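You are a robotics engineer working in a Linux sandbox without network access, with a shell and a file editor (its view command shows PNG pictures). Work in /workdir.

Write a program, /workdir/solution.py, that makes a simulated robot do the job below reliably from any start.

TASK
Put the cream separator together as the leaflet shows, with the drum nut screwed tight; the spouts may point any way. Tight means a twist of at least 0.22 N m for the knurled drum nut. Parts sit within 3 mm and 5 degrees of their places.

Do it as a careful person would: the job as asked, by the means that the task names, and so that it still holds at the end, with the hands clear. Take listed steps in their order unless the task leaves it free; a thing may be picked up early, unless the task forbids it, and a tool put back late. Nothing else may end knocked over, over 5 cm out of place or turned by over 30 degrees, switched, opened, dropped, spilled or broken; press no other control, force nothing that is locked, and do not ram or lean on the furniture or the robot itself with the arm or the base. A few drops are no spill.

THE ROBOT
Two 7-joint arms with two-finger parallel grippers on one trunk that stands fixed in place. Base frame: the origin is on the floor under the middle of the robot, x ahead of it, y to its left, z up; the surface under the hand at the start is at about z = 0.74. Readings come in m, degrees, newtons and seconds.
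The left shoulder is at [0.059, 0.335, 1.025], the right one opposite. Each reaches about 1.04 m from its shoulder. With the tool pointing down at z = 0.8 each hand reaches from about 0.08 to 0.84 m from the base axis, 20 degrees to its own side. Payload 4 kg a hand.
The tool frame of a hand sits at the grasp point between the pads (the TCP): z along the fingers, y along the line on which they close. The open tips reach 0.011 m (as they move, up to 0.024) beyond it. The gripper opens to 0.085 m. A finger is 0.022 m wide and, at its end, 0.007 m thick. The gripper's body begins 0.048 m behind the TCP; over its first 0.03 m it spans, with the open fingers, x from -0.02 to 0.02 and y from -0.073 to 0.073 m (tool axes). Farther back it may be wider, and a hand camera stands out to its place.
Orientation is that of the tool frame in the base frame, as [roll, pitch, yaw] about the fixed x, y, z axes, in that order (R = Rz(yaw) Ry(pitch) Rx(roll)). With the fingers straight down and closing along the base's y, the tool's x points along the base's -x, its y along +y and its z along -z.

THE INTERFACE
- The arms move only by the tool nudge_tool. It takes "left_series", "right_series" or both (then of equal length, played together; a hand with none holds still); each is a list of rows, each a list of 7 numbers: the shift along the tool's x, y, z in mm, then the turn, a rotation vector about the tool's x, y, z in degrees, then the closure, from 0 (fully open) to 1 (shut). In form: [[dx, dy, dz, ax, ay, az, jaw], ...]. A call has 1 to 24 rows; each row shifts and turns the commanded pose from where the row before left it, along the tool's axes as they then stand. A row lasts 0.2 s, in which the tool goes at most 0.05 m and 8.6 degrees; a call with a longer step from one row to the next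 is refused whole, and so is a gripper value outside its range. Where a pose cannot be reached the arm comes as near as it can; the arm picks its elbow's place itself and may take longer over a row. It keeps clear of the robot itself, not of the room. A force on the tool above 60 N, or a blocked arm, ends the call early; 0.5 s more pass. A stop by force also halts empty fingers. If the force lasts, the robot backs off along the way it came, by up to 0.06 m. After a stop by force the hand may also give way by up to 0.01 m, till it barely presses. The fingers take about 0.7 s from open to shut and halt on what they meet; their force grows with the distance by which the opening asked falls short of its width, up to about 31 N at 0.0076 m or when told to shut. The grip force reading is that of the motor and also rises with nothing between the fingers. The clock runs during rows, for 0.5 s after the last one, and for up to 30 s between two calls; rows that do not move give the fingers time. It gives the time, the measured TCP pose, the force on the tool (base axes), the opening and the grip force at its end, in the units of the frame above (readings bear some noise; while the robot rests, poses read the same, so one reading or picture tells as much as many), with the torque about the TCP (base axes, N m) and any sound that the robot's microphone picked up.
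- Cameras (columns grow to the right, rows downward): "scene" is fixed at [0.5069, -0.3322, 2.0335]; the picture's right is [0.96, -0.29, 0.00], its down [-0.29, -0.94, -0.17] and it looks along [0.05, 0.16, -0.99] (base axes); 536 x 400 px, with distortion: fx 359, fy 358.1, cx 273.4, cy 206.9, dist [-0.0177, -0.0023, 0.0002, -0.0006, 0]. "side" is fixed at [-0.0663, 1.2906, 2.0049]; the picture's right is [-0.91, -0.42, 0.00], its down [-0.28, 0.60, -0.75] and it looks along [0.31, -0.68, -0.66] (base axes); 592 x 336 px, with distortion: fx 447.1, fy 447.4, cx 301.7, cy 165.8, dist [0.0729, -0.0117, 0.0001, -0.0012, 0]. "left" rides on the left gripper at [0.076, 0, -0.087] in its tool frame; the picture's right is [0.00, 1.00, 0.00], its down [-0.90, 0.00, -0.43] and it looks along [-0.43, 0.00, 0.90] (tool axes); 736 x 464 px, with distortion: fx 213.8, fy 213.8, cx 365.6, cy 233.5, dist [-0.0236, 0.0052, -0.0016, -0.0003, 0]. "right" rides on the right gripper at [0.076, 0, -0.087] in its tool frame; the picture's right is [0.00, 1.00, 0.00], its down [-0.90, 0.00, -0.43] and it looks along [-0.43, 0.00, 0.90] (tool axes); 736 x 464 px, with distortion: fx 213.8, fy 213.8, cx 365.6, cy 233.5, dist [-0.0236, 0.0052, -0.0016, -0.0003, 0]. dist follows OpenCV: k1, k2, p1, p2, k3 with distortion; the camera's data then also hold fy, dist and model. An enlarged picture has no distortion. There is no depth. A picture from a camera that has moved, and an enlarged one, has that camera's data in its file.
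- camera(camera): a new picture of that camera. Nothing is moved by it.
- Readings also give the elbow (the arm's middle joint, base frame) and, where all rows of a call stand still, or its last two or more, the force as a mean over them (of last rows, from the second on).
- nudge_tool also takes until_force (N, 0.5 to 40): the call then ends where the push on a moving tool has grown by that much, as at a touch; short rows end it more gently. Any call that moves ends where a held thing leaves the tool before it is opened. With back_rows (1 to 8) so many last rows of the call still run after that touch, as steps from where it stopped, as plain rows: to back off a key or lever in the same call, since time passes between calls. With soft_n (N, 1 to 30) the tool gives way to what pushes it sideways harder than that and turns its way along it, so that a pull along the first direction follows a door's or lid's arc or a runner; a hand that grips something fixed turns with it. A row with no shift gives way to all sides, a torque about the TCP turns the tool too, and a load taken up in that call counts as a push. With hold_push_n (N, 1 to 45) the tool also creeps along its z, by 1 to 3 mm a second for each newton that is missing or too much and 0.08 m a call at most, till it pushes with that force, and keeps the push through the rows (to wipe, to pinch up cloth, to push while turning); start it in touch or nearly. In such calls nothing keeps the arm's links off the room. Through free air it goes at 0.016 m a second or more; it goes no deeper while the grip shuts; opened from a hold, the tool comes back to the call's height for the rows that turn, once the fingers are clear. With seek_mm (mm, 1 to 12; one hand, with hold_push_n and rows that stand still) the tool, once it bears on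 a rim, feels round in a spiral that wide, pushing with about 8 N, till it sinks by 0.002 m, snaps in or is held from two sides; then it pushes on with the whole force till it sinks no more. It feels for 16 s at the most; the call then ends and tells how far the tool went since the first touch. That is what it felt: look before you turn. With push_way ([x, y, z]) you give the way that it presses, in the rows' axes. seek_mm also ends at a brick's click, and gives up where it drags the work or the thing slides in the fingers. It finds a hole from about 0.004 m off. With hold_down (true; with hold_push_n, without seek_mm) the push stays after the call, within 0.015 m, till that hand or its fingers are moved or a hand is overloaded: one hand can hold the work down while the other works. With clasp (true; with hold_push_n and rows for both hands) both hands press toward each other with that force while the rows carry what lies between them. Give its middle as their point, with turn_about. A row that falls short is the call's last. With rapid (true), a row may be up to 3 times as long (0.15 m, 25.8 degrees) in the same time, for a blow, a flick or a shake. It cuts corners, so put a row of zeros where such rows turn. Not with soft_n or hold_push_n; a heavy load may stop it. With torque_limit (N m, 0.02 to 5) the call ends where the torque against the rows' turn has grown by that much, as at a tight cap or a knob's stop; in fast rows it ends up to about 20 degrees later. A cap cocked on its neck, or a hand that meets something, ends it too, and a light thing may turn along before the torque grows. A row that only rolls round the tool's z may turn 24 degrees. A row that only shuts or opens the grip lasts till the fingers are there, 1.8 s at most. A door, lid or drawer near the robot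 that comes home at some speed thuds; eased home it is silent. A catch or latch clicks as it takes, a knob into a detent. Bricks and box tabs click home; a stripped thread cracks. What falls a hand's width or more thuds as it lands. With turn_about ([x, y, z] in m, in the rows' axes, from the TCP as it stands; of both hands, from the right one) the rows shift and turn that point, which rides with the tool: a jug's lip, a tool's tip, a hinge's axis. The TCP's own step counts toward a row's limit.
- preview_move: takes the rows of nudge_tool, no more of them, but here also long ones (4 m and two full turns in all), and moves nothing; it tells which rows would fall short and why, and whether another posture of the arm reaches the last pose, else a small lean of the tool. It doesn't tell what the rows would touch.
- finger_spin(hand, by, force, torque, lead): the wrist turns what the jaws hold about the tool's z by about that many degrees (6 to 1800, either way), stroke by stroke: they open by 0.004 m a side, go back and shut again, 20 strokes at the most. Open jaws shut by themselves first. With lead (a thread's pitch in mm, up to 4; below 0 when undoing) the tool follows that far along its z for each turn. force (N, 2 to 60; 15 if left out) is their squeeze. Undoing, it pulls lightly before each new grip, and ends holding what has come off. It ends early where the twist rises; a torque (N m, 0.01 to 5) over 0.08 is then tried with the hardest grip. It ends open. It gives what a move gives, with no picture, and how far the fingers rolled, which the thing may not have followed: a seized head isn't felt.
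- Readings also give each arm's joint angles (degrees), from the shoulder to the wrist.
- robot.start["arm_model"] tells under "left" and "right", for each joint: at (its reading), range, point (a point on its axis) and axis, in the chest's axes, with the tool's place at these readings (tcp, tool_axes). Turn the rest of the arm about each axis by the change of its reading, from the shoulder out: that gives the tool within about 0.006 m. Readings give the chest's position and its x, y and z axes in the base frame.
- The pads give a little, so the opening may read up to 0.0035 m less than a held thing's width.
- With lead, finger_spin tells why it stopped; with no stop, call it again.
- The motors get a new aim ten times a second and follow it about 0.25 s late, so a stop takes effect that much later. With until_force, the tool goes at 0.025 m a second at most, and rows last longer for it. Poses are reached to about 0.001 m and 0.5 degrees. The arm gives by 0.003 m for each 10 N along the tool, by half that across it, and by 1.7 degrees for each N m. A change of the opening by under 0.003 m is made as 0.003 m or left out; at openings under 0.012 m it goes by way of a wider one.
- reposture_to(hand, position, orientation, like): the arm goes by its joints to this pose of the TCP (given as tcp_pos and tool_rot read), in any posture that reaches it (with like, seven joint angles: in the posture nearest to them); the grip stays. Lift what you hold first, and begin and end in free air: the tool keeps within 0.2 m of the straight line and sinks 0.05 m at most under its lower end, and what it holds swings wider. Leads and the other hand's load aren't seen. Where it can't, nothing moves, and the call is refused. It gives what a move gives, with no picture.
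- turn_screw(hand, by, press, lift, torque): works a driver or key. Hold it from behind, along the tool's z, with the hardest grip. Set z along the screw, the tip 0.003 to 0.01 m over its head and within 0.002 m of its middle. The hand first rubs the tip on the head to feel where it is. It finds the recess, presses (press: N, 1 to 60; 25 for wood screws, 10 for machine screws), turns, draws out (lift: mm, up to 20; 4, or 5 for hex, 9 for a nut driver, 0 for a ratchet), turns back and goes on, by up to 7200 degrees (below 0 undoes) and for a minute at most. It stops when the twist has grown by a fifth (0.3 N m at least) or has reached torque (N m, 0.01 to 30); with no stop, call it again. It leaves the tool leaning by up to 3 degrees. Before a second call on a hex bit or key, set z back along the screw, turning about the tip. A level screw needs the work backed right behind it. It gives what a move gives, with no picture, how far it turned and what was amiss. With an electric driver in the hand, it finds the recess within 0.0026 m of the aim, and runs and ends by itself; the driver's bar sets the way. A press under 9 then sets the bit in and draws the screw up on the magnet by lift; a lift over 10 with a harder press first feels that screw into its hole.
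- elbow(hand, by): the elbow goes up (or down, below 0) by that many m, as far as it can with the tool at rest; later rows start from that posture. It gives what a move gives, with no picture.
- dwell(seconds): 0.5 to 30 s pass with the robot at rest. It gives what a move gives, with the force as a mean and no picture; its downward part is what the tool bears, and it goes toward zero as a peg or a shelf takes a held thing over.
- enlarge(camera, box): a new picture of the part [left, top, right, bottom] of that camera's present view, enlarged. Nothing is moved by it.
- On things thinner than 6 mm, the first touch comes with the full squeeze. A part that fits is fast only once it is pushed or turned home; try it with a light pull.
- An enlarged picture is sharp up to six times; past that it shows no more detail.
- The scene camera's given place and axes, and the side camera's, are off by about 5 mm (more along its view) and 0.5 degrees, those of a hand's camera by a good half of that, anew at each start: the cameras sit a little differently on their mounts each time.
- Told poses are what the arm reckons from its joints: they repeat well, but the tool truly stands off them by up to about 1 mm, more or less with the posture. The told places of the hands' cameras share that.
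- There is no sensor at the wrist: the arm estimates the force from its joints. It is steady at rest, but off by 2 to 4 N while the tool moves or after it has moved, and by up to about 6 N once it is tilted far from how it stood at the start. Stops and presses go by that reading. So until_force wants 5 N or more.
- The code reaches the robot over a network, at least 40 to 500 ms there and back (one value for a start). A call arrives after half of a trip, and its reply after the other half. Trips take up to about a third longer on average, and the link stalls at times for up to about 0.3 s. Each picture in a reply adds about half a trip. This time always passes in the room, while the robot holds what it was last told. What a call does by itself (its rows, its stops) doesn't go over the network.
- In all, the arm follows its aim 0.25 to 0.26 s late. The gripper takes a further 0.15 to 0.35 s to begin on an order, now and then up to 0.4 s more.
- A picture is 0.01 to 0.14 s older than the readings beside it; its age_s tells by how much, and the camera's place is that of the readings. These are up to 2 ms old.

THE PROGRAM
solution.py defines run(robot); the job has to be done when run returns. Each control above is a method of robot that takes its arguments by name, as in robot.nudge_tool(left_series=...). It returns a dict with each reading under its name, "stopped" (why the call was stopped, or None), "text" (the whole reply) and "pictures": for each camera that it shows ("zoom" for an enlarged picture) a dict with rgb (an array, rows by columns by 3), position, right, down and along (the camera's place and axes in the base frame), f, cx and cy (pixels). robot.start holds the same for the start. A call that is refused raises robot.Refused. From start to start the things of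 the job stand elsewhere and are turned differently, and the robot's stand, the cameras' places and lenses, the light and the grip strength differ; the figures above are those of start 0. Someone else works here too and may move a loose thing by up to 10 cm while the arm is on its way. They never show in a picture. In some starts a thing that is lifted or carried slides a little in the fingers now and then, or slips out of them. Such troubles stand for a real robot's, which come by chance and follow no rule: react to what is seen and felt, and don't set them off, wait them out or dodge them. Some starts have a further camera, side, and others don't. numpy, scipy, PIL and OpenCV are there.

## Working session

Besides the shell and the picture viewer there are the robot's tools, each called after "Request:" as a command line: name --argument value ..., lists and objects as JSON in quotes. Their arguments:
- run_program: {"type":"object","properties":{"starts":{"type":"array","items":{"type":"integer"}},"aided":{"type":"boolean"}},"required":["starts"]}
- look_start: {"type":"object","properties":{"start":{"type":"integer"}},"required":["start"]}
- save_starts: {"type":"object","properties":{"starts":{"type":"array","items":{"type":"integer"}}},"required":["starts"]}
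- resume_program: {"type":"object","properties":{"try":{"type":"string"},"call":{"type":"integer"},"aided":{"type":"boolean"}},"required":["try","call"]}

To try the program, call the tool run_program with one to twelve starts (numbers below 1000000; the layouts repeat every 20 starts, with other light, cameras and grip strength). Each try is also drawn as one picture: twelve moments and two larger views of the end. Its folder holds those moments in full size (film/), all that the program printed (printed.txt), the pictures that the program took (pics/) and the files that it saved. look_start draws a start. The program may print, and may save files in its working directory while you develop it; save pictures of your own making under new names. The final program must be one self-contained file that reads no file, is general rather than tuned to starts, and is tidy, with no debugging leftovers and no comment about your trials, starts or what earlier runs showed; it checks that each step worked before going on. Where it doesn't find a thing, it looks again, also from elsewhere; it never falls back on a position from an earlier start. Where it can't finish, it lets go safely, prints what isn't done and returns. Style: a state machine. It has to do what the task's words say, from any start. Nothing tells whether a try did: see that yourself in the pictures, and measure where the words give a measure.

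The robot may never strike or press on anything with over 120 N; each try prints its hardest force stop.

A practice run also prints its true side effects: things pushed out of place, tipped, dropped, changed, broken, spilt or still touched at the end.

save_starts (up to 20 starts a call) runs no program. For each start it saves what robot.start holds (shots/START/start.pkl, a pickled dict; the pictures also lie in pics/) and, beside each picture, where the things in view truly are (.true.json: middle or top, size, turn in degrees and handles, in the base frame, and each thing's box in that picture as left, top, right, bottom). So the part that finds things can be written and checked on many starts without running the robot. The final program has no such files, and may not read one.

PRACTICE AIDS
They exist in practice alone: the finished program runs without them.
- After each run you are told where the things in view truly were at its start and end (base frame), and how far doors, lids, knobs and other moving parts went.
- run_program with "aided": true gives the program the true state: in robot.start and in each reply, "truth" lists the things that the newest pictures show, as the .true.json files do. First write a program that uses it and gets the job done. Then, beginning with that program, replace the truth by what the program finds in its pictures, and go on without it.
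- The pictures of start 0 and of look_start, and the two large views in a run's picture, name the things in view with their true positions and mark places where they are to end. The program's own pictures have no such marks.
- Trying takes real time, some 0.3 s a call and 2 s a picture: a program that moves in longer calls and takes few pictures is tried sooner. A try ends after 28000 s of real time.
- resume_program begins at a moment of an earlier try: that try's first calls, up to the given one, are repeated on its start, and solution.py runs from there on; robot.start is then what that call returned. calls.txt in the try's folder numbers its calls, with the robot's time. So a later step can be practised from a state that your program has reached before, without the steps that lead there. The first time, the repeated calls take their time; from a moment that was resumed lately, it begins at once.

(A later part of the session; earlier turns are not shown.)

```bash
cd /workdir && cat src/40_plan*
```

```text
# ---------------------------------------------------------------- planning

class Terrain:
    """The heights of what stands on the table, the walls behind and beside it, and the other hand."""
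    CELL = 2 * MM
    CORNER = np.array([-0.1, -1.1])

    def __init__(self, things, walls, hand=None):
        self.heights, self.grown = np.full((750, 1000), TABLE, np.float32), {}
        for thing in things:
            cloud = thing.to_base(thing.shape.cloud)
            np.maximum.at(self.heights, self.cells(cloud), np.float32(cloud[:, 2]))
        self.walls, self.hand = walls, None if hand is None else KDTree(hand)

    def cells(self, points):
        cells = np.int32((points[..., :2] - self.CORNER) / self.CELL)
        return np.clip(cells[..., 0], 0, 749), np.clip(cells[..., 1], 0, 999)

    def lack(self, points, beside, below):
        """By how much each set of points must rise to keep these margins, given in mm."""
        if beside not in self.grown:
            size = 2 * round(beside * MM / self.CELL) + 1
            form = cv2.MORPH_ELLIPSE if size < 20 else cv2.MORPH_RECT
            self.grown[beside] = cv2.dilate(self.heights, cv2.getStructuringElement(form, (size, size)))
        return (self.grown[beside][self.cells(points)] + below * MM - points[..., 2]).max(axis=-1)

    def buries(self, thing):
        """The share of a thing that is inside or under others."""
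        return (self.lack(thing.to_base(thing.shape.probe)[:, None], 0, -3) > 0).mean()

    def barred(self, points):
        """Which sets of points reach into a wall or close to the other hand."""
        barred = ((points[..., 0] > self.walls[0]) | (points[..., 1] < self.walls[1])).any(axis=-1)
        if self.hand is not None:
            gaps = self.hand.query(points[..., ::5, :], distance_upper_bound=0.025)[0]
            barred |= np.isfinite(gaps).any(axis=-1)
        return barred


def posed(points, places, axes):
    return places[..., None, :] + points @ np.swapaxes(axes, -1, -2)


def burden(arm, terrain, places, axes, openings, headroom, drop=0.0):
    """How awkward tool poses are (infinitely so if impossible), and by how much they must rise.

    The pads are at the first opening and the rest at the second. The arm has to reach
    `headroom` higher as well, and a pose may rise by `drop` to come clear.
    """
    ease = np.minimum(arm.ease(places, axes), arm.ease(places + headroom * UP, axes))
    cost, rise, near = np.full(len(places), np.inf), np.zeros(len(places)), ease > 0
    if near.any():
        pads = posed(hand_points(openings[0])[0], places[near], axes[near])
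        body = posed(hand_points(openings[1])[1], places[near], axes[near])
        forearm = terrain.lack(arm.forearm(places[near], axes[near]), 45, 60)
        lack = np.max([terrain.lack(pads, 2, 1), terrain.lack(body, 4, 3), forearm], axis=0).clip(0)
        tight = 0.4 * (terrain.lack(pads, 8, 1) > lack + MM) + 0.8 * (terrain.lack(body, 14, 9) > lack)
        roll = arm.posture(places[near], axes[near])[3]
        value = tight + 40 * lack + 3 * (1 - np.minimum(ease[near], 1)) ** 2 + (roll / 130) ** 2
        cost[near] = np.where((lack > drop + 0.3 * MM) | terrain.barred(body), np.inf, value)
        rise[near] = lack
    return cost, rise


class Grip:
    """How a shape is taken. All arguments are in mm.

    The pads close to `width` on the point at `height`, which is on the axis or else on the wall
    at radius `rim`. They reach up to `depth` past that point but stay above `floor`, and open
    by `gap` to come and go. The part may be let go up to `drop` over its seat. From `entry`
    over its seat on, it has to be lined up exactly. A soft part is pressed in by `squeeze` only.
    On the seat the hand must be free to turn by `sweep` degrees to both sides.
    """
    SLANT = 0.0  # The angle of the jaws' line to the part's foot.

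    def __init__(self, width, height, depth, gap, floor=None, entry=0, rim=0, drop=0, squeeze=99, sweep=0):
        self.width, self.height, self.depth, self.entry, self.rim, self.drop = (
            np.array([width, height, depth, entry, rim, drop]) * MM)
        self.floor = None if floor is None else floor * MM
        self.opening = min((width + gap) * MM, FULL_OPENING)
        self.closed, self.sweep = max(width - squeeze, 0) * MM, sweep
        self.loose = min(self.opening, self.width + 10 * MM)
        self.doubt = 1.5 * MM + 0.014 * self.rim  # How well the held part's height is known.

    def fits(self, reading):
        """Whether an opening reads as it does on the part; the pads give a little."""
        return max(self.width - 4.5 * MM, MM) < reading < self.width + 2.5 * MM

    def loads(self, shape):
        """The ways to hold a shape: its pose in the tool frame, and the tool's lean from its axis.

        A grip without a floor may be made from any side on which the open hand is clear.
        """
        leans = range(-165, 181, 15) if self.floor is None else (0, 10, 20, 30, 40, 50, 58, -10, -20)
        for lean, side in product(leans, (-1, 1) if self.rim else (0,)):
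            axes, angle, depth = attitude(0, lean), np.radians(abs(lean)), self.depth
            if self.floor is not None:
                depth = min(depth, (self.height - self.floor - 0.011 * np.sin(angle)) / np.cos(angle))
            place = self.height * UP + axes @ [0, side * self.rim, depth - tip_reach(self.width)]
            load = Thing(shape, np.zeros(3)).seen_from(place, axes)
            if depth >= 2.5 * MM and (self.floor is not None or not hand_touches(
                    load.to_base(shape.cloud), self.opening, 0.4 * MM)):
                yield load, lean

    def way(self, axes):
        """The direction from which the open hand comes, and in which it leaves."""
        return UP

    def settled(self, load):
        """How a load lies once the pads have closed on it."""
        return load


class SlantGrip(Grip):
    """One finger goes aslant into the hole of a disc, and the other comes onto its sloping wall."""
    SLANT, WALL = 25.0, 40.0

    def __init__(self):
        super().__init__(9, height=14.65, depth=10, gap=8, rim=12, drop=30)

    def loads(self, shape):
        for side in (-1, 1):
            axes = attitude(0, 0) @ turn([-side * self.SLANT, 0, 0])
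            place = self.height * UP + axes @ [0, side * self.rim, self.depth - tip_reach(self.opening)]
            yield Thing(shape, np.zeros(3)).seen_from(place, axes), 0

    def way(self, axes):
        return -axes[:, 2]

    def settled(self, load):
        """The wall tips till it lies flat on the pad."""
        pivot = np.array([0.0, 0.0, tip_reach(self.width) - self.depth / 2])
        rotation = turn([np.sign(load.axes[1, 2]) * (self.WALL - self.SLANT), 0, 0])
        return load.carried(pivot - rotation @ pivot, rotation)


GRIPS = {
    DRUM_BASE: Grip(16, height=62, depth=16, gap=24, floor=40, entry=9, sweep=45),
    DISTRIBUTOR: Grip(23, height=38, depth=15, gap=20, floor=20, entry=83),
    DISC: Grip(57, height=0.5, depth=6, gap=16, floor=-11, entry=42, drop=30),
    PARTING_CONE: Grip(33.5, height=23, depth=7, gap=18, floor=14, entry=26, squeeze=5),
    HOOD: Grip(75, height=33, depth=8, gap=10, floor=18, entry=18),
    NUT: Grip(33.5, height=12, depth=10, gap=18, floor=3, entry=14, sweep=45),
    SKIM_SPOUT: Grip(4.5, height=29, depth=8, gap=8.5, floor=19, entry=7, rim=62.5),
    CREAM_SPOUT: Grip(4.5, height=28, depth=12, gap=9.5, floor=13, entry=7, rim=62),
    CHAMBER: Grip(4.5, height=61, depth=14, gap=14, floor=42, entry=7, rim=62),
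    FLOAT: Grip(52, height=14, depth=8, gap=16, floor=4, entry=6, drop=4),
    BOWL: Grip(4.5, height=89, depth=16, gap=20, floor=66, entry=7, rim=99),
    TAP: Grip(42, height=112.4, depth=0, gap=18, entry=18),
}
STEM_GRIPS = [Grip(8.4, height, depth=0, gap=14) for height in (36, 46, 56, 68, 80, 88)]
# Further grips, for parts that have fallen.
RESCUE_GRIPS = {
    DRUM_BASE: [Grip(16, height=33, depth=10, gap=12), Grip(16, height=55, depth=8, gap=12),
                Grip(16, height=76, depth=8, gap=24)],
    DISTRIBUTOR: [Grip(23, height=28, depth=8, gap=12), Grip(23, height=50, depth=7, gap=20)],
    DISC: [Grip(57, height=0.5, depth=6, gap=16), SlantGrip()],
    PARTING_CONE: [Grip(57, height=0.5, depth=6, gap=16, squeeze=5),
                   Grip(33.5, height=23, depth=6, gap=18, squeeze=5)],
    HOOD: [Grip(75, height=14, depth=8, gap=10)],
    NUT: [Grip(33.5, height=8, depth=4, gap=18), Grip(33.5, height=8, depth=4, gap=9)],
    SKIM_SPOUT: [Grip(4.5, height=1.5, depth=3, gap=10, rim=56.5),
                 Grip(4.5, height=29, depth=6, gap=8, rim=62.5)],
    CREAM_SPOUT: [Grip(4.5, height=1.5, depth=3, gap=10, rim=56.5)],
    CHAMBER: [Grip(9.5, height=12, depth=6, gap=14, rim=59.3)],
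    FLOAT: [Grip(52, height=10, depth=5, gap=16)],
    BOWL: [],
}
HEADINGS = np.arange(-180.0, 180.0, 5.0)
RETREAT = 0.09  # How far a hand keeps back before and after a handover.
HANDOVER = 6.0  # About what a handover costs.


class Move:
    """A way to handle a part; `load` is the part's pose in the tool frame.

    It ends on the part's seat with the tool's axes as `put`, or with the part at `spot`. That is
    in the air if the other hand takes the part over there for the move `onward`. With neither
    of the two, the end is chosen once the part is in the hand.
    """

    def __init__(self, cost, arm, grip, load, put=None, spot=None, onward=None):
        self.cost, self.arm, self.grip, self.load = cost, arm, grip, load
        self.put, self.spot, self.onward = put, spot, onward


def cheapest(moves):
    """The possible ones of some moves, the least awkward first."""
    return sorted((move for move in moves if np.isfinite(move.cost)), key=lambda move: move.cost)


def holding(thing, load):
    """The tool's pose at which a load is where a thing is."""
    axes = thing.axes @ load.axes.T
    return thing.place - axes @ load.place, axes


def seat_burden(arm, load, axes, goal, terrain, top):
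    grip = GRIPS[load.shape]
    return burden(arm, terrain, goal - axes @ load.place, axes, (grip.width + 4 * MM, grip.loose),
                  top + 0.015 - goal[2], grip.drop)[0]


def take_burden(arm, part, grip, load, terrain):
    """The tool's places and axes all round a part for a way of holding it, and their burdens."""
    axes = part.axes @ turn(HEADINGS[:, None] * UP) @ load.axes.T
    places, cost = part.place - axes @ load.place, np.full(len(axes), np.inf)
    slope = np.maximum(abs(axes[:, 2, 1]) - np.sin(np.radians(grip.SLANT)), 0)
    usable = (slope < 0.22) & (axes[:, 2, 2] < -0.4)
    cost[usable] = burden(arm, terrain, places[usable], axes[usable], (grip.opening,) * 2, 0.08)[0]
    return places, axes, cost + 4 * slope


def hindrance(part, goal, loose):
    """For each heading of a seated part, how much a nozzle on it is in the way of the loose things."""
    points = [thing.to_base(thing.shape.probe)[:, :2] for thing in loose if thing is not part]
    if part.shape not in NOZZLES or not points:
        return np.zeros(len(HEADINGS))
    ends = goal + (part.shape.boxes[0, 1, 0] - 0.015) * level(HEADINGS)
    return np.interp(KDTree(np.vstack(points)).query(ends[:, :2])[0], [0.03, 0.06, 0.1], [3.0, 0.5, 0.0])


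def seating_moves(arm, part, goal, terrains, top, loose=()):
    """For each way of holding a part, the best move that brings it straight to its seat."""
    grip, nozzle = GRIPS[part.shape], hindrance(part, goal, loose)
    for load, lean in grip.loads(part.shape):
        places, axes, take = take_burden(arm, part, grip, load, terrains[0])
        if np.isinf(take).all():
            continue
        ends, span = attitude(HEADINGS, lean), grip.sweep // 5
        put = seat_burden(arm, load, ends, goal, terrains[1], top)
        put = np.max([np.roll(put, k) for k in range(-span, span + 1)], axis=0)
        turns = wrap(HEADINGS - tool_heading(axes)[:, None])
        total = take[:, None] + put + abs(turns) / 400
        total += np.interp(heading_of(part.axes[:, 0]) + turns, HEADINGS, nozzle, period=360)
        first, second = np.unravel_index(total.argmin(), total.shape)
        yield Move(total[first, second] + abs(lean) / 50 + 0.3 * (lean < 0), arm, grip,
                   part.seen_from(places[first], axes[first]), ends[second])


def all_loads(shape):
    return [(grip, load) for grip in (GRIPS[shape], *RESCUE_GRIPS[shape]) for load, _ in grip.loads(shape)]


def pick_ups(arm, part, terrain):
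    """For each way of holding a part, however it lies, the best move that comes down to pick it up."""
    for grip, load in all_loads(part.shape):
        places, axes, costs = take_burden(arm, part, grip, load, terrain)
        place, axes, cost = places[costs.argmin()], axes[costs.argmin()], costs.min()
        load = part.seen_from(place, axes)
        passing = load.to_base(part.shape.probe) - np.arange(0.004, 0.06, 0.008)[:, None, None] * axes[2]
        if np.isfinite(cost) and (grip.SLANT or not hand_touches(passing, grip.opening, 0.4 * MM)):
            yield Move(cost + 3 * (1 + axes[2, 2]) + bool(grip.SLANT), arm, grip, load)


def free_places(shape, terrain):
    """Places on the table with room for an upright shape."""
    middles = np.mgrid[0.38:0.72:0.03, -0.5:0.38:0.03].reshape(2, -1).T
    places = np.c_[middles, np.full(len(middles), TABLE)]
    points = shape.probe[np.hypot(*shape.probe[:, :2].T) < shape.radius + MM]
    return places[terrain.lack(places[:, None] + points, 25, 0) < 2 * MM]


class Stands:
    """Upright poses in which a part can be left, each with the cost of going on from there."""

    def __init__(self, spots, terrain):
        poses = [(cost, Thing(spot.shape, spot.place, turn(heading * UP)))
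                 for cost, spot in spots for heading in HEADINGS[::3]]
        poses = [(cost, thing) for cost, thing in poses if thing.shape not in NOZZLES
                 or terrain.lack(thing.to_base(thing.shape.probe), 12, 0) < 2 * MM]
        self.costs, self.things, self.terrain = [c for c, _ in poses], [t for _, t in poses], terrain

    def move(self, arm, grip, load):
        """The best move that leaves a load standing."""
        if not self.things:
            return Move(np.inf, arm, grip, load)
        axes = np.array([thing.axes for thing in self.things]) @ load.axes.T
        places = np.array([thing.place for thing in self.things]) - axes @ load.place
        cost = self.costs + 2 * (1 + axes[:, 2, 2]) + burden(
            arm, self.terrain, places, axes, (grip.width + 4 * MM, grip.opening), 0.06, grip.drop)[0]
        return Move(cost.min(), arm, grip, load, spot=self.things[cost.argmin()])


def passes_by(grip, load, other_grip, other_load):
    """Whether an open hand comes to its load along its fingers, clear of that and of the other hand."""
    place, axes = holding(load, other_load)
    other = place + np.vstack(hand_points(other_grip.width)) @ axes.T
    backs = np.array([0, 0.01, 0.02, 0.035, 0.05, 0.07])[:, None, None] * UP
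    return not (hand_touches(other + backs, grip.opening, 3 * MM)
                or hand_touches(load.to_base(load.shape.probe) + backs, grip.opening, 0.4 * MM))


def handovers(giver, taker, grip, load, stands):
    """Moves that pass a load in the air to the other hand, which can then leave it standing."""
    random, terrain = np.random.default_rng(0), stands.terrain
    axes = Rotation.from_quat(random.normal(size=(6000, 4))).as_matrix()
    places = random.uniform([0.38, -0.2, 0.88], [0.66, 0.2, 1.15], (6000, 3))

    def ease(arm, places, axes):
        return np.min([arm.ease(places, axes), arm.ease(places - RETREAT * axes[..., 2], axes),
                       0.6 - 3 * arm.outward * axes[:, 1, 2], np.ones(len(axes))], axis=0)

    def clear(points, places, axes):
        return terrain.lack(posed(points[::7], places, axes), 20, 40) < 0

    easy = ease(giver, places, axes) > 0.5
    easy[easy] = clear(giver.body(load), places[easy], axes[easy])
    places, axes = places[easy], axes[easy]
    cost = 3 * (1 - ease(giver, places, axes)) + 3 * (places[:, 2] - TABLE)
    for other_grip, other_load in all_loads(load.shape):
        onward = stands.move(taker, other_grip, other_load)
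        if np.isinf(onward.cost) or other_grip.SLANT:
            continue
        for azimuth in range(0, 360, 15):
            turned = Thing(load.shape, other_load.place, other_load.axes @ turn(azimuth * UP))
            shift, rotation = holding(load, turned)
            if rotation[2, 2] > 0.3 or not (passes_by(other_grip, turned, grip, load)
                                            and passes_by(grip, load, other_grip, turned)):
                continue
            ends, end_axes = places + axes @ shift, axes @ rotation
            room = ease(taker, ends, end_axes)
            usable = room > 0.3
            usable[usable] = clear(taker.body(None), ends[usable], end_axes[usable])
            total = np.where(usable, cost + 3 * (1 - room), np.inf) + onward.cost + rotation[2, 2]
            for best in np.argsort(total)[:2]:
                yield Move(total[best], giver, grip, load, spot=load.carried(places[best], axes[best]),
                           onward=Move(onward.cost, taker, other_grip, turned))


def tap_load(grip, heading, lean):
    """The lying tap in a tool that has it between the pads; heading 0 is toward the tip."""
    tap, axes, slant = lying_tap((0, 0), 0), attitude(heading, lean), np.sin(np.radians(lean))
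    tips = tap.to_base(grip.height * UP) + 0.0105 * slant * level(heading)
    tips[2] = TABLE + 2 * MM + 0.011 * abs(slant)
    return tap.seen_from(tips - tip_reach(grip.width) * axes[:, 2], axes)


def tap_moves(arms, tap, goal, terrains):
    """Moves that stand the tap in its socket, or else first lay it down where that can be done.

    The first terrain is the present one, the second the one in which the bowl is on.
    """
    middles = np.mgrid[0.42:0.74:0.04, -0.48:0.4:0.04].reshape(2, -1).T
    spots = [lying_tap(middle, heading) for middle in middles for heading in range(-120, 121, 15)]
    lack = terrains[0].lack(np.array([spot.to_base(TAP.probe) for spot in spots]), 30, 0)
    taps = [tap] + [spot for spot, rise in zip(spots, lack) if rise < 2 * MM]
    places, turns = np.array([t.place for t in taps]), np.array([t.axes for t in taps])

    def costs(arm, terrain, grip, load, which=slice(None)):
        axes = turns[which] @ load.axes.T
        return burden(arm, terrain, places[which] - axes @ load.place, axes, (grip.opening,) * 2, 0.06)[0]

    onward, grip = np.full(len(taps), np.inf), GRIPS[TAP]
    for arm, lean in product(arms, (45, 50, 55)):
        load, axes = tap_load(grip, 0, lean), attitude(HEADINGS, lean - 93)
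        put = seat_burden(arm, load, axes, goal, terrains[1], goal[2] + 0.11)
        total = costs(arm, terrains[1], grip, load) + put.min()
        onward = np.minimum(onward, total)
        yield Move(total[0], arm, grip, load, axes[put.argmin()])
    onward += np.linalg.norm(places - tap.place, axis=1)
    good = 1 + np.argsort(onward[1:])[:300]
    for arm, grip, heading, lean in product(arms, STEM_GRIPS, (0, 180), range(-24, 49, 12)):
        load = tap_load(grip, heading, lean)
        take = costs(arm, terrains[0], grip, load, [0])[0]
        if len(good) and np.isfinite(take):
            total = take + costs(arm, terrains[0], grip, load, good) + onward[good] + abs(lean) / 50
            yield Move(total.min() + 1.5, arm, grip, load, spot=taps[good[total.argmin()]])


def arch(arm, terrain, points, start, end, bulge, margin):
    """Tool poses from over one pose to over another, as low as keeps the hand's points clear.

    The wrist's angles change evenly on the way, so that it meets none of their limits.
    `bulge` takes the wrist aside (x, y) and bends it (twist, bend) in the middle of the way.
    """
    def need(places, turns):
        return places[:, 2] + np.maximum(terrain.lack(posed(points, places, turns), margin, 14),
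                                         terrain.lack(arm.forearm(places, turns), 45, 65))

    ends, end_axes = np.array([start[0], end[0]]), np.array([start[1], end[1]])
    wrists, *angles = arm.posture(ends, end_axes)
    length = max(np.linalg.norm(wrists[1] - wrists[0]), np.linalg.norm(ends[1] - ends[0]))
    count = int((length + 2 * np.linalg.norm(bulge[:2])) / 0.04
                + (abs(np.diff(angles)).max() + 2 * np.linalg.norm(bulge[2:])) / 12) + 2
    hump = np.sin(np.linspace(0, np.pi, count))[:, None]
    wrists = np.linspace(*wrists, count) + hump * [*bulge[:2], 0]
    out = (wrists - arm.shoulder) * [1, 1, 0]
    radii = np.linalg.norm(out, axis=1, keepdims=True)
    wrists += unit(out) * np.maximum(min(radii[0, 0], radii[-1, 0], 0.3) - radii, 0)
    for _ in range(3):
        angles = np.transpose(arm.posture(wrists[[0, -1]] + WRIST_TO_TCP * end_axes[..., 2], end_axes)[1:])
        places, turns = arm.poses(wrists, np.linspace(*angles, count) + hump * [*bulge[2:], 0])
        needs, between = need(places, turns), (places[1:] + places[:-1]) / 2
        steps = np.max([needs[:-1], needs[1:], need(between, turns[1:]), need(between, turns[:-1])], axis=0)
        needs = np.max([np.r_[steps, 0], np.r_[0, steps], places[:, 2]], axis=0)
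        needs = np.minimum(np.maximum.accumulate(needs), np.maximum.accumulate(needs[::-1])[::-1])
        wrists[:, 2] += needs - places[:, 2]
        places[:, 2] = needs
    return places, turns


def route(arm, terrain, start, end, load, margin=14):
    """Waypoints of an arch that the arm can follow with a load, or None; the side margin is in mm."""
    points = arm.body(load)
    ends = min(arm.ease(*start), arm.ease(*end))
    random, best = np.random.default_rng(0), (-np.inf, np.zeros(4), None)
    for number in range(90):
        bulge = random.normal(size=4) * [0.1, 0.14, 25, 20] * min(number, 1)
        bulge = bulge if number < 45 else best[1] + bulge / 3
        places, turns = arch(arm, terrain, points, start, end, bulge, margin)
        ease = arm.ease(places, turns).min() - terrain.barred(posed(points, places[1:-1], turns[1:-1])).any()
        best = max(best, (ease, bulge, list(zip(places, turns))), key=lambda option: option[0])
        if ease > min(0.3, ends - 0.1):
            break
    return best[2] if best[0] > min(-0.05, ends - 0.1) else None
```

```bash
cd /workdir && sed -n 1,420p src/50_job.py
```

```text
# ---------------------------------------------------------------- the job

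# Camera place, heading and lean of each view of the table.
SURVEY = {
    "left": [(0.5, 0.25, 1.21, 0, 0), (0.62, 0.2, 1.21, 0, 25), (0.5, 0.22, 1.08, -70, 5),
             (0.46, 0.28, 1.08, 60, 5)],
    "right": [(0.5, -0.52, 1.21, 0, 0), (0.62, -0.52, 1.21, 0, 25), (0.62, -0.15, 1.21, 0, 25),
              (0.5, -0.15, 1.21, 0, 0), (0.52, -0.2, 1.12, 75, 5), (0.52, -0.3, 1.12, -60, 5)],
}
PITCH = 2 * MM
TIGHT, TWIST_NOISE = 0.25, 0.1  # N m
MIDDLE = np.array([0.5, -0.1, TABLE])
PATIENCE = 14


class State(Enum):
    SURVEY = auto()
    CHOOSE = auto()
    TAKE = auto()
    LIFT = auto()
    CARRY = auto()
    FIT = auto()
    SCREW = auto()
    CHECK = auto()
    RECOVER = auto()
    SEARCH = auto()
    SET_DOWN = auto()
    HAND_OVER = auto()
    LAY = auto()
    FINISH = auto()
    END = auto()


def camera_pose(x, y, z, heading, lean):
    axes = attitude(heading, lean)
    return np.array([x, y, z]) - axes @ CAMERA_PLACE, axes


def surroundings(things, margin=0.008):
    """Points round the visible edges of things, for a picture that takes them all in."""
    points = np.vstack([thing.to_base(thing.shape.probe) for thing in things])
    return np.vstack([points + offset for offset in margin * level(np.arange(0.0, 360.0, 90.0))])


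class Job:
    """The state machine: each state is a method that returns the next state."""

    def __init__(self, robot):
        self.robot, self.readings = robot, dict(robot.start)
        self.arms = [Arm(robot, self.readings, side) for side in HANDS]
        self.stack, self.loose, self.fixed = [], [], []
        self.walls = FIELD[1, 0], FIELD[0, 1]
        self.part = self.move = None
        self.tried, self.dismissed = [], []
        self.lost_at, self.stack_lost = MIDDLE, False
        self.setbacks, self.trouble = 0, "too many tries"

    def run(self, state=State.SURVEY):
        while state is not State.END:
            try:
                state = getattr(self, state.name.lower())()
            except (Trouble, self.robot.Refused) as trouble:
                self.setbacks, self.trouble, state = self.setbacks + 1, str(trouble), State.RECOVER
            if self.setbacks > PATIENCE and state is not State.END:
                state = State.FINISH

    # ---- what is known of the table

    def things(self, without=()):
        return [t for t in (*self.stack, *self.loose, *self.fixed) if t not in without]

    def terrain(self, without=(), hand=None):
        return Terrain(self.things(without), self.walls, hand)

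    def other(self, arm):
        return self.arms[arm is self.arms[0]]

    def near(self, thing, without=()):
        """The things that may hide a part of this one."""
        return [t for t in self.things([thing, *without]) if apart(t, thing) < 0.22 and len(t.shape.circles)]

    def seat(self, shape=None):
        """Where the foot of a part, or of the next, belongs: on the axis of the part that guides it."""
        shape, height = STEPS[ORDER.index(shape) if shape else len(self.stack)]
        guide = self.stack[-1]
        if shape in CONES:
            guide = self.stack[ORDER.index(DISTRIBUTOR)]
        elif shape in (HOOD, NUT):
            guide = self.stack[ORDER.index(DRUM_BASE)]
        elif shape is SKIM_SPOUT:
            guide = self.stack[0]
        elif shape is BOWL:
            guide = self.stack[ORDER.index(CHAMBER)]
        place = np.array([*guide.place[:2], TABLE + height * MM])
        if shape in (CREAM_SPOUT, CHAMBER, BOWL):
            # The play of these joints is used to keep their offsets from adding up.
            back = (self.stack[0].place - place) * [1, 1, 0]
            place += unit(back) * min(np.linalg.norm(back), 0.8 * MM)
        return place

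    def stack_top(self):
        return max(thing.place[2] + thing.shape.height for thing in self.stack)

    def shift_stack(self, shift):
        for thing in self.stack:
            thing.place[:2] += shift[:2]

    def missing(self):
        """The shapes of which not all are known."""
        known = [thing.shape for thing in self.things()] + [arm.load.shape for arm in self.arms if arm.load]
        return [shape for shape in dict.fromkeys(ORDER) if known.count(shape) < ORDER.count(shape)]

    def rim(self):
        """The highest wide part of the separator."""
        return max(self.stack, key=lambda thing: (thing.shape.radius > 0.06, thing.place[2]))

    def forget(self, thing):
        self.lost_at = thing.middle
        self.loose = [other for other in self.loose if other is not thing]

    # ---- moving

    def rest_pose(self, arm):
        return np.array([0.33, 0.5 * arm.outward, 1.13]), attitude(30 * arm.outward, 0)

    def follow_route(self, arm, place, axes, step=0.045):
        """Takes the tool over a pose by a clear way; it ends as low as is clear of everything."""
        other = self.other(arm)
        terrain = self.terrain(hand=posed(other.body(other.load), other.place, other.axes))
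        way = (arm, terrain, (arm.place, arm.axes), (place, axes), arm.load)
        waypoints = route(*way) or route(*way, margin=6)
        if waypoints is None:
            raise Trouble(f"the {arm.side} arm has no clear way")
        stopped = arm.move(*waypoints, step=step)
        if not stopped and abs(arm.swivel()) > 35:
            arm.call("elbow", hand=arm.side, by=0.2)
        if not stopped and not arm.is_at(*waypoints[-1], 0.004, 2):
            stopped = arm.move(waypoints[-1], step=step)
        if stopped or not arm.is_at(*waypoints[-1], 0.006, 3):
            raise Trouble(f"the {arm.side} arm did not get where it was sent: {stopped or 'it fell short'}")

    def parked(self, arm):
        return arm.is_at(*self.rest_pose(arm), 0.05, 30)

    def park(self, arm):
        if not self.parked(arm):
            self.follow_route(arm, *self.rest_pose(arm))
        if arm.flipped:
            arm.repose(*self.rest_pose(arm))

    def travel(self, arm, place, axes, step=0.045):
        """Follows a route, after the other hand has made room."""
        self.park(self.other(arm))
        if arm.flipped:
            self.park(arm)
        self.follow_route(arm, place, axes, step)

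    def feel_down(self, arm, place, axes, force=8.0, slow=0.012, way=UP):
        """Lines the tool up over a pose and lowers it there; tells whether a touch ended that."""
        height = (arm.place[2] - place[2]) / way[2]
        lined = (place + max(height - 0.002, 0) * way, axes)
        close = (place + np.clip(height - 0.002, 0, slow) * way, axes)
        poses = [*line((arm.place, arm.axes), lined, 0.003, 1.0), *line(lined, close, 0.02),
                 *line(close, (place, axes), 0.002)]
        return arm.play(arm.rows(poses), until_force=force) is not None

    def rise(self, arm, height, step=0.02):
        way = UP if arm.load or not self.move else self.move.grip.way(arm.axes)
        stopped = arm.move((arm.place + height * way, arm.axes), step=step)
        if stopped:
            raise Trouble(f"the {arm.side} hand was stopped as it rose: {stopped}")

    # ---- states

    def survey(self):
        """Looks the table over, finds all things, and learns how the hand cameras sit."""
        left, right = self.arms
        right.repose(*self.rest_pose(right))
        left.repose(*camera_pose(*SURVEY["left"][0]))
        plans = []
        for arm in self.arms:
            for pose in SURVEY[arm.side]:
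                self.travel(arm, *camera_pose(*pose))
                plans.append(Plan(arm.look()))
            arm.wood = wood_tint([plan for plan in plans if plan.view.arm is arm])
        shapes = [shape for shape in dict.fromkeys([*ORDER, STAND]) if shape is not TAP]
        groups = sort_out([seen for plan in plans for shape in shapes for seen in sight_round_things(
            plan, shape, [PEG_SHELF if shape in CONES else 0.0])])
        for arm in self.arms:
            calibrate(arm, groups)
        groups += sort_out([seen for plan in plans for seen in sight_taps(plan.view)])
        for group in groups:
            self.enter(group)
        self.fixed += drying_board([thing for thing in self.loose if thing.shape in CONES])
        leaflet = next(filter(None, (sight_leaflet(plan.view) for plan in plans[1:])), None)
        if leaflet:
            self.fixed.append(leaflet)
        cloud = np.vstack([thing.to_base(thing.shape.probe) for thing in self.things()])
        self.walls = (cloud[:, 0].max() + 0.02, cloud[:, 1].min() - 0.05)
        return State.SEARCH if self.missing() else State.CHOOSE

    def enter(self, group):
        """Notes the thing of a group of sightings."""
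        seen, shape = group[0], group[0].thing.shape
        thing = seen.thing
        if shape is not TAP:
            start = Thing(shape, [*thing.place[:2], seen.height])
            thing = Sighting(seen.view, [start], [], spread(4, 4)).thing
        if shape in (SKIM_SPOUT, CREAM_SPOUT):
            thing = max((with_nozzle_found(s.view, s.thing) for s in group), key=lambda pair: pair[1])[0]
            thing.place = np.array([*thing.place[:2], seen.height])
        {MOTOR: self.stack, STAND: self.fixed}.get(shape, self.loose).append(thing)

    def choose(self):
        """Picks the next part, and the hand and the grip for it."""
        if len(self.stack) == len(STEPS):
            return State.FINISH
        if not self.stack:
            return State.SEARCH
        shape = ORDER[len(self.stack)]
        if shape is BOWL and TAP not in self.missing() and self.setbacks < 4:
            # A tap that the seated bowl would put out of reach is moved beforehand.
            self.part = next(thing for thing in self.loose if thing.shape is TAP)
            self.move = self.best_move(self.part)
            if self.move and self.move.spot:
                return State.TAKE
        parts = [thing for thing in self.loose if thing.shape is shape]
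        if not parts:
            return State.SEARCH
        for part in sorted(parts, key=lambda part: (bool(self.peg_at(part)), apart(part, self.stack[0]))):
            self.part, self.move = part, self.best_move(part) or self.best_rescue(part)
            if self.move:
                return State.TAKE
        self.forget(self.part)
        self.dismissed.append(self.part)
        raise Trouble(f"no hand can bring the {shape.name} to its place")

    def peg_at(self, thing):
        return next((peg for peg in self.fixed if peg.shape is PEG and apart(peg, thing) < 0.012), None)

    def terrain_round(self, part):
        """The terrain for taking a part, in which only its nozzle is in the way."""
        nozzle = [Thing(NOZZLES[part.shape], part.place, part.axes)] if part.shape in NOZZLES else []
        return Terrain([*self.things([part]), *nozzle], self.walls)

    def preferred(self, moves, part):
        """Moves in the order of their costs, to which a change of hands and a grip that has failed add."""
        moves = cheapest(moves)
        for move in moves:
            axes = holding(part, move.load)[1]
            failures = sum(arm is move.arm and np.linalg.norm(turn_vector(axes.T @ failed)) < 12
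                           for arm, failed in self.tried)
            move.cost += 0.4 * self.parked(move.arm) + 1.5 * failures
        return cheapest(moves)

    def best_move(self, part):
        """The least awkward move of a part to its seat for which the arm also finds its way."""
        now = self.terrain_round(part)
        if part.shape is TAP:
            others = [thing for thing in self.things([part]) if thing.shape is not BOWL]
            then, goal = Terrain([*others, Thing(BOWL, self.seat(BOWL))], self.walls), self.seat(TAP)
            moves = list(tap_moves(self.arms, part, goal, (now, then)))
        else:
            then, goal = self.terrain([part]), self.seat()
            moves = [move for arm in self.arms
                     for move in seating_moves(arm, part, goal, (now, then), self.stack_top(), self.loose)]
        for move in self.preferred(moves, part)[:8]:
            load, (place, axes) = move.load, holding(part, move.load)
            end = holding(move.spot, load) if move.spot else (goal - move.put @ load.place, move.put)
            if route(move.arm, now if move.spot else then, (place + 0.012 * UP, axes), end, load):
                return move
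        return None

    def stands(self, part):
        """Where a part can be left upright and then be taken in the usual way."""
        shape, terrain, spots = part.shape, self.terrain([part]), []
        for place in sorted(free_places(shape, terrain), key=lambda place: np.linalg.norm(place - MIDDLE)):
            spot = Thing(shape, place)
            if len(spots) < 8 and all(apart(spot, other) > 0.07 for _, other in spots):
                moves = cheapest(move for arm in self.arms for move in seating_moves(
                    arm, spot, self.seat(shape), (terrain, terrain), self.stack_top()))
                if moves or shape is DISC:
                    spots.append((moves[0].cost if moves else 2 * HANDOVER, spot))
        if shape is DISC:
            # A disc can be gripped by its rim only on a peg.
            taken = [self.peg_at(thing) for thing in self.loose if thing is not part]
            spots += [(0.0, Thing(DISC, peg.place + PEG_SHELF * UP))
                      for peg in self.fixed if peg.shape is PEG and peg not in taken]
        return Stands(spots, terrain)

    def best_ending(self, arm, grip, load, start, stands):
        """The best move that leaves a load standing, or passes it to the other hand for that."""
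        moves, taker = [stands.move(arm, grip, load)], self.other(arm)
        if moves[0].cost > HANDOVER:
            moves += handovers(arm, taker, grip, load, stands)
        for move in cheapest(moves)[:8]:
            end = holding(move.spot, load)
            if move.onward:
                place, axes = holding(move.spot, move.onward.load)
                terrain = self.terrain([self.part], posed(arm.body(load), *end))
                ready = place - RETREAT * axes[:, 2], axes
                if not route(taker, terrain, self.rest_pose(taker), ready, None):
                    continue
            if route(arm, stands.terrain, start, end, load):
                return move
        return None

    def best_rescue(self, part):
        """The best way to pick up a part that has to be stood upright before it can be seated."""
        if part.shape is TAP:
            return None
        terrain, stands = self.terrain_round(part), self.stands(part)
        moves = [move for arm in self.arms for move in pick_ups(arm, part, terrain)]
        moves = self.preferred(moves, part)[:30]
        for move in moves:
            move.cost += min(stands.move(move.arm, move.grip, move.load).cost, HANDOVER)
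        for move in cheapest(moves)[:10]:
            place, axes = holding(part, move.load)
            if self.best_ending(move.arm, move.grip, move.load, (place + 0.012 * UP, axes), stands):
                return move
        return None

    def see_part(self, arm, doubt):
        """Measures the part where it rests, to within `doubt` mm."""
        part, view = self.part, arm.look(surroundings([self.part]))
        seen = sight_resting(view, part, self.near(part), doubt)
        seen.thing.place[2] = part.place[2]
        if part.shape is not TAP and seen.support < (0.85 if part.tilt > 0.1 else 0.6):
            askew = Sighting(view, [part], self.near(part), doubt * spread(0.8, 0.8, 0.8, 2, 2),
                             part.middle, part.axes)
            seen = askew if askew.support > seen.support + 0.15 * (part.tilt <= 0.1) else seen
        if seen.support < 0.55 or seen.count * seen.support < 14:
            self.forget(part)
            if part.tilt > 4:
                self.dismissed.append(part)
            raise Trouble(f"the {part.shape.name} is not where it was")
        thing, axis = right_way_round(view, seen.thing), part.axes[:, 2]
        part.place, part.axes = thing.place, thing.axes
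        if part.shape is not TAP and part.axes[:, 2] @ axis < np.cos(np.radians(9)):
            raise Trouble(f"the {part.shape.name} lies otherwise than it seemed to")

    def take(self):
        """Goes to the part, measures it on the way down, and grips it."""
        arm, part, load, grip = self.move.arm, self.part, self.move.load, self.move.grip
        arm.opening = grip.opening
        place, axes = holding(part, load)
        self.travel(arm, place + 0.03 * UP, axes)
        self.see_part(arm, 4)
        self.tried.append((arm, axes))
        for height in (0.0,) if self.move.put is not None else (0.015, 0.0):
            place, axes = holding(part, load)
            way = grip.way(axes)
            if self.feel_down(arm, place + height * way, axes, slow=0.015 if grip.SLANT else 0.0, way=way):
                raise Trouble(f"the fingers met something on their way to the {part.shape.name}")
            self.see_part(arm, 2)
        place, axes = holding(part, load)
        if abs((place - arm.place) @ axes[:, 1]) > 0.7 * MM or not arm.is_at(place, axes, 1.5 * MM, 2):
            arm.move((place, axes))
        load = part.seen_from(arm.place, arm.axes)
        arm.grip(grip.closed)
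        if not grip.fits(arm.width):
            raise Trouble(f"the grip on the {part.shape.name} reads {arm.width:.4f} m")
        arm.load = grip.settled(load)
        self.loose.remove(part)
        return State.LIFT

    def lift(self):
        """Lifts the part off what it rests on, and sends it on its way."""
        move, arm, shape = self.move, self.move.arm, self.part.shape
        threaded = apart(arm.held, self.stack[0]) < 0.01
        if shape is NUT and threaded and arm.held.tilt < 4 and self.gap(arm) < 0.009:
            return State.SCREW
        self.rise(arm, max(0.012, threaded * (GRIPS[shape].entry + 0.012 - self.gap(arm))), step=0.004)
        if not move.grip.fits(arm.width):
            raise Trouble(f"the {shape.name} did not come up with the hand")
        if arm.held.lowest < TABLE + 0.05:
            self.draw_out(arm)
        if move.put is not None:
            return State.CARRY
        return State.LAY if shape is TAP else State.SET_DOWN

    def draw_out(self, arm):
        """Takes a load the shortest way from under a nozzle or the bowl, if it is there."""
        shifts = (np.arange(0, 0.08, 0.01)[:, None, None] * level(HEADINGS[::6])).reshape(-1, 3)
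        terrain = self.terrain()
        over = terrain.lack(arm.held.to_base(arm.load.shape.probe) + shifts[:, None], 6, 0) > 0.045
        free = ~over & (terrain.lack(posed(arm.body(arm.load), arm.place + shifts, arm.axes), 2, 0) < 0)
        if over[0] and free.any():
            arm.move((arm.place + shifts[free.argmax()], arm.axes), step=0.005, until_force=8.0)

    def seated_pose(self, arm, axes):
        """The tool's pose, turned about as `axes`, at which the load stands upright on its seat."""
        axes = swing(axes @ arm.load.axes[:, 2], UP) @ axes
        return self.seat() - axes @ arm.load.place, axes

    def carry(self):
        """Brings the part over the separator."""
        arm = self.move.arm
        place, axes = self.seated_pose(arm, self.move.put)
        if self.part.shape is BOWL:
            # Over its seat the bowl hides the separator, so that is measured from beside it.
            aside = np.array([*self.seat()[:2], place[2]])
            if arm.ease(aside + 0.03 * UP, axes) > 0:
                self.travel(arm, aside, axes, step=0.03)
                self.measure(arm, 1.5)
                self.see_stack(arm, arm.look(self.rim_points()), 0.8)
                place, axes = self.seated_pose(arm, self.move.put)
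        self.travel(arm, place, axes, step=0.03)
        return State.FIT

    def set_down(self):
        """Measures how a part hangs in the fingers, and decides how it is stood upright."""
        arm = self.move.arm
        self.rise(arm, 0.02, step=0.01)
        self.check_load(arm, arm.look(surroundings([arm.held], 0.01)), 1.5)
        move = self.best_ending(arm, self.move.grip, arm.load, (arm.place, arm.axes), self.stands(self.part))
        if not move:
            self.put_away(arm)
            raise Trouble(f"the {self.part.shape.name} cannot be stood upright from this grip")
        self.move = move
```

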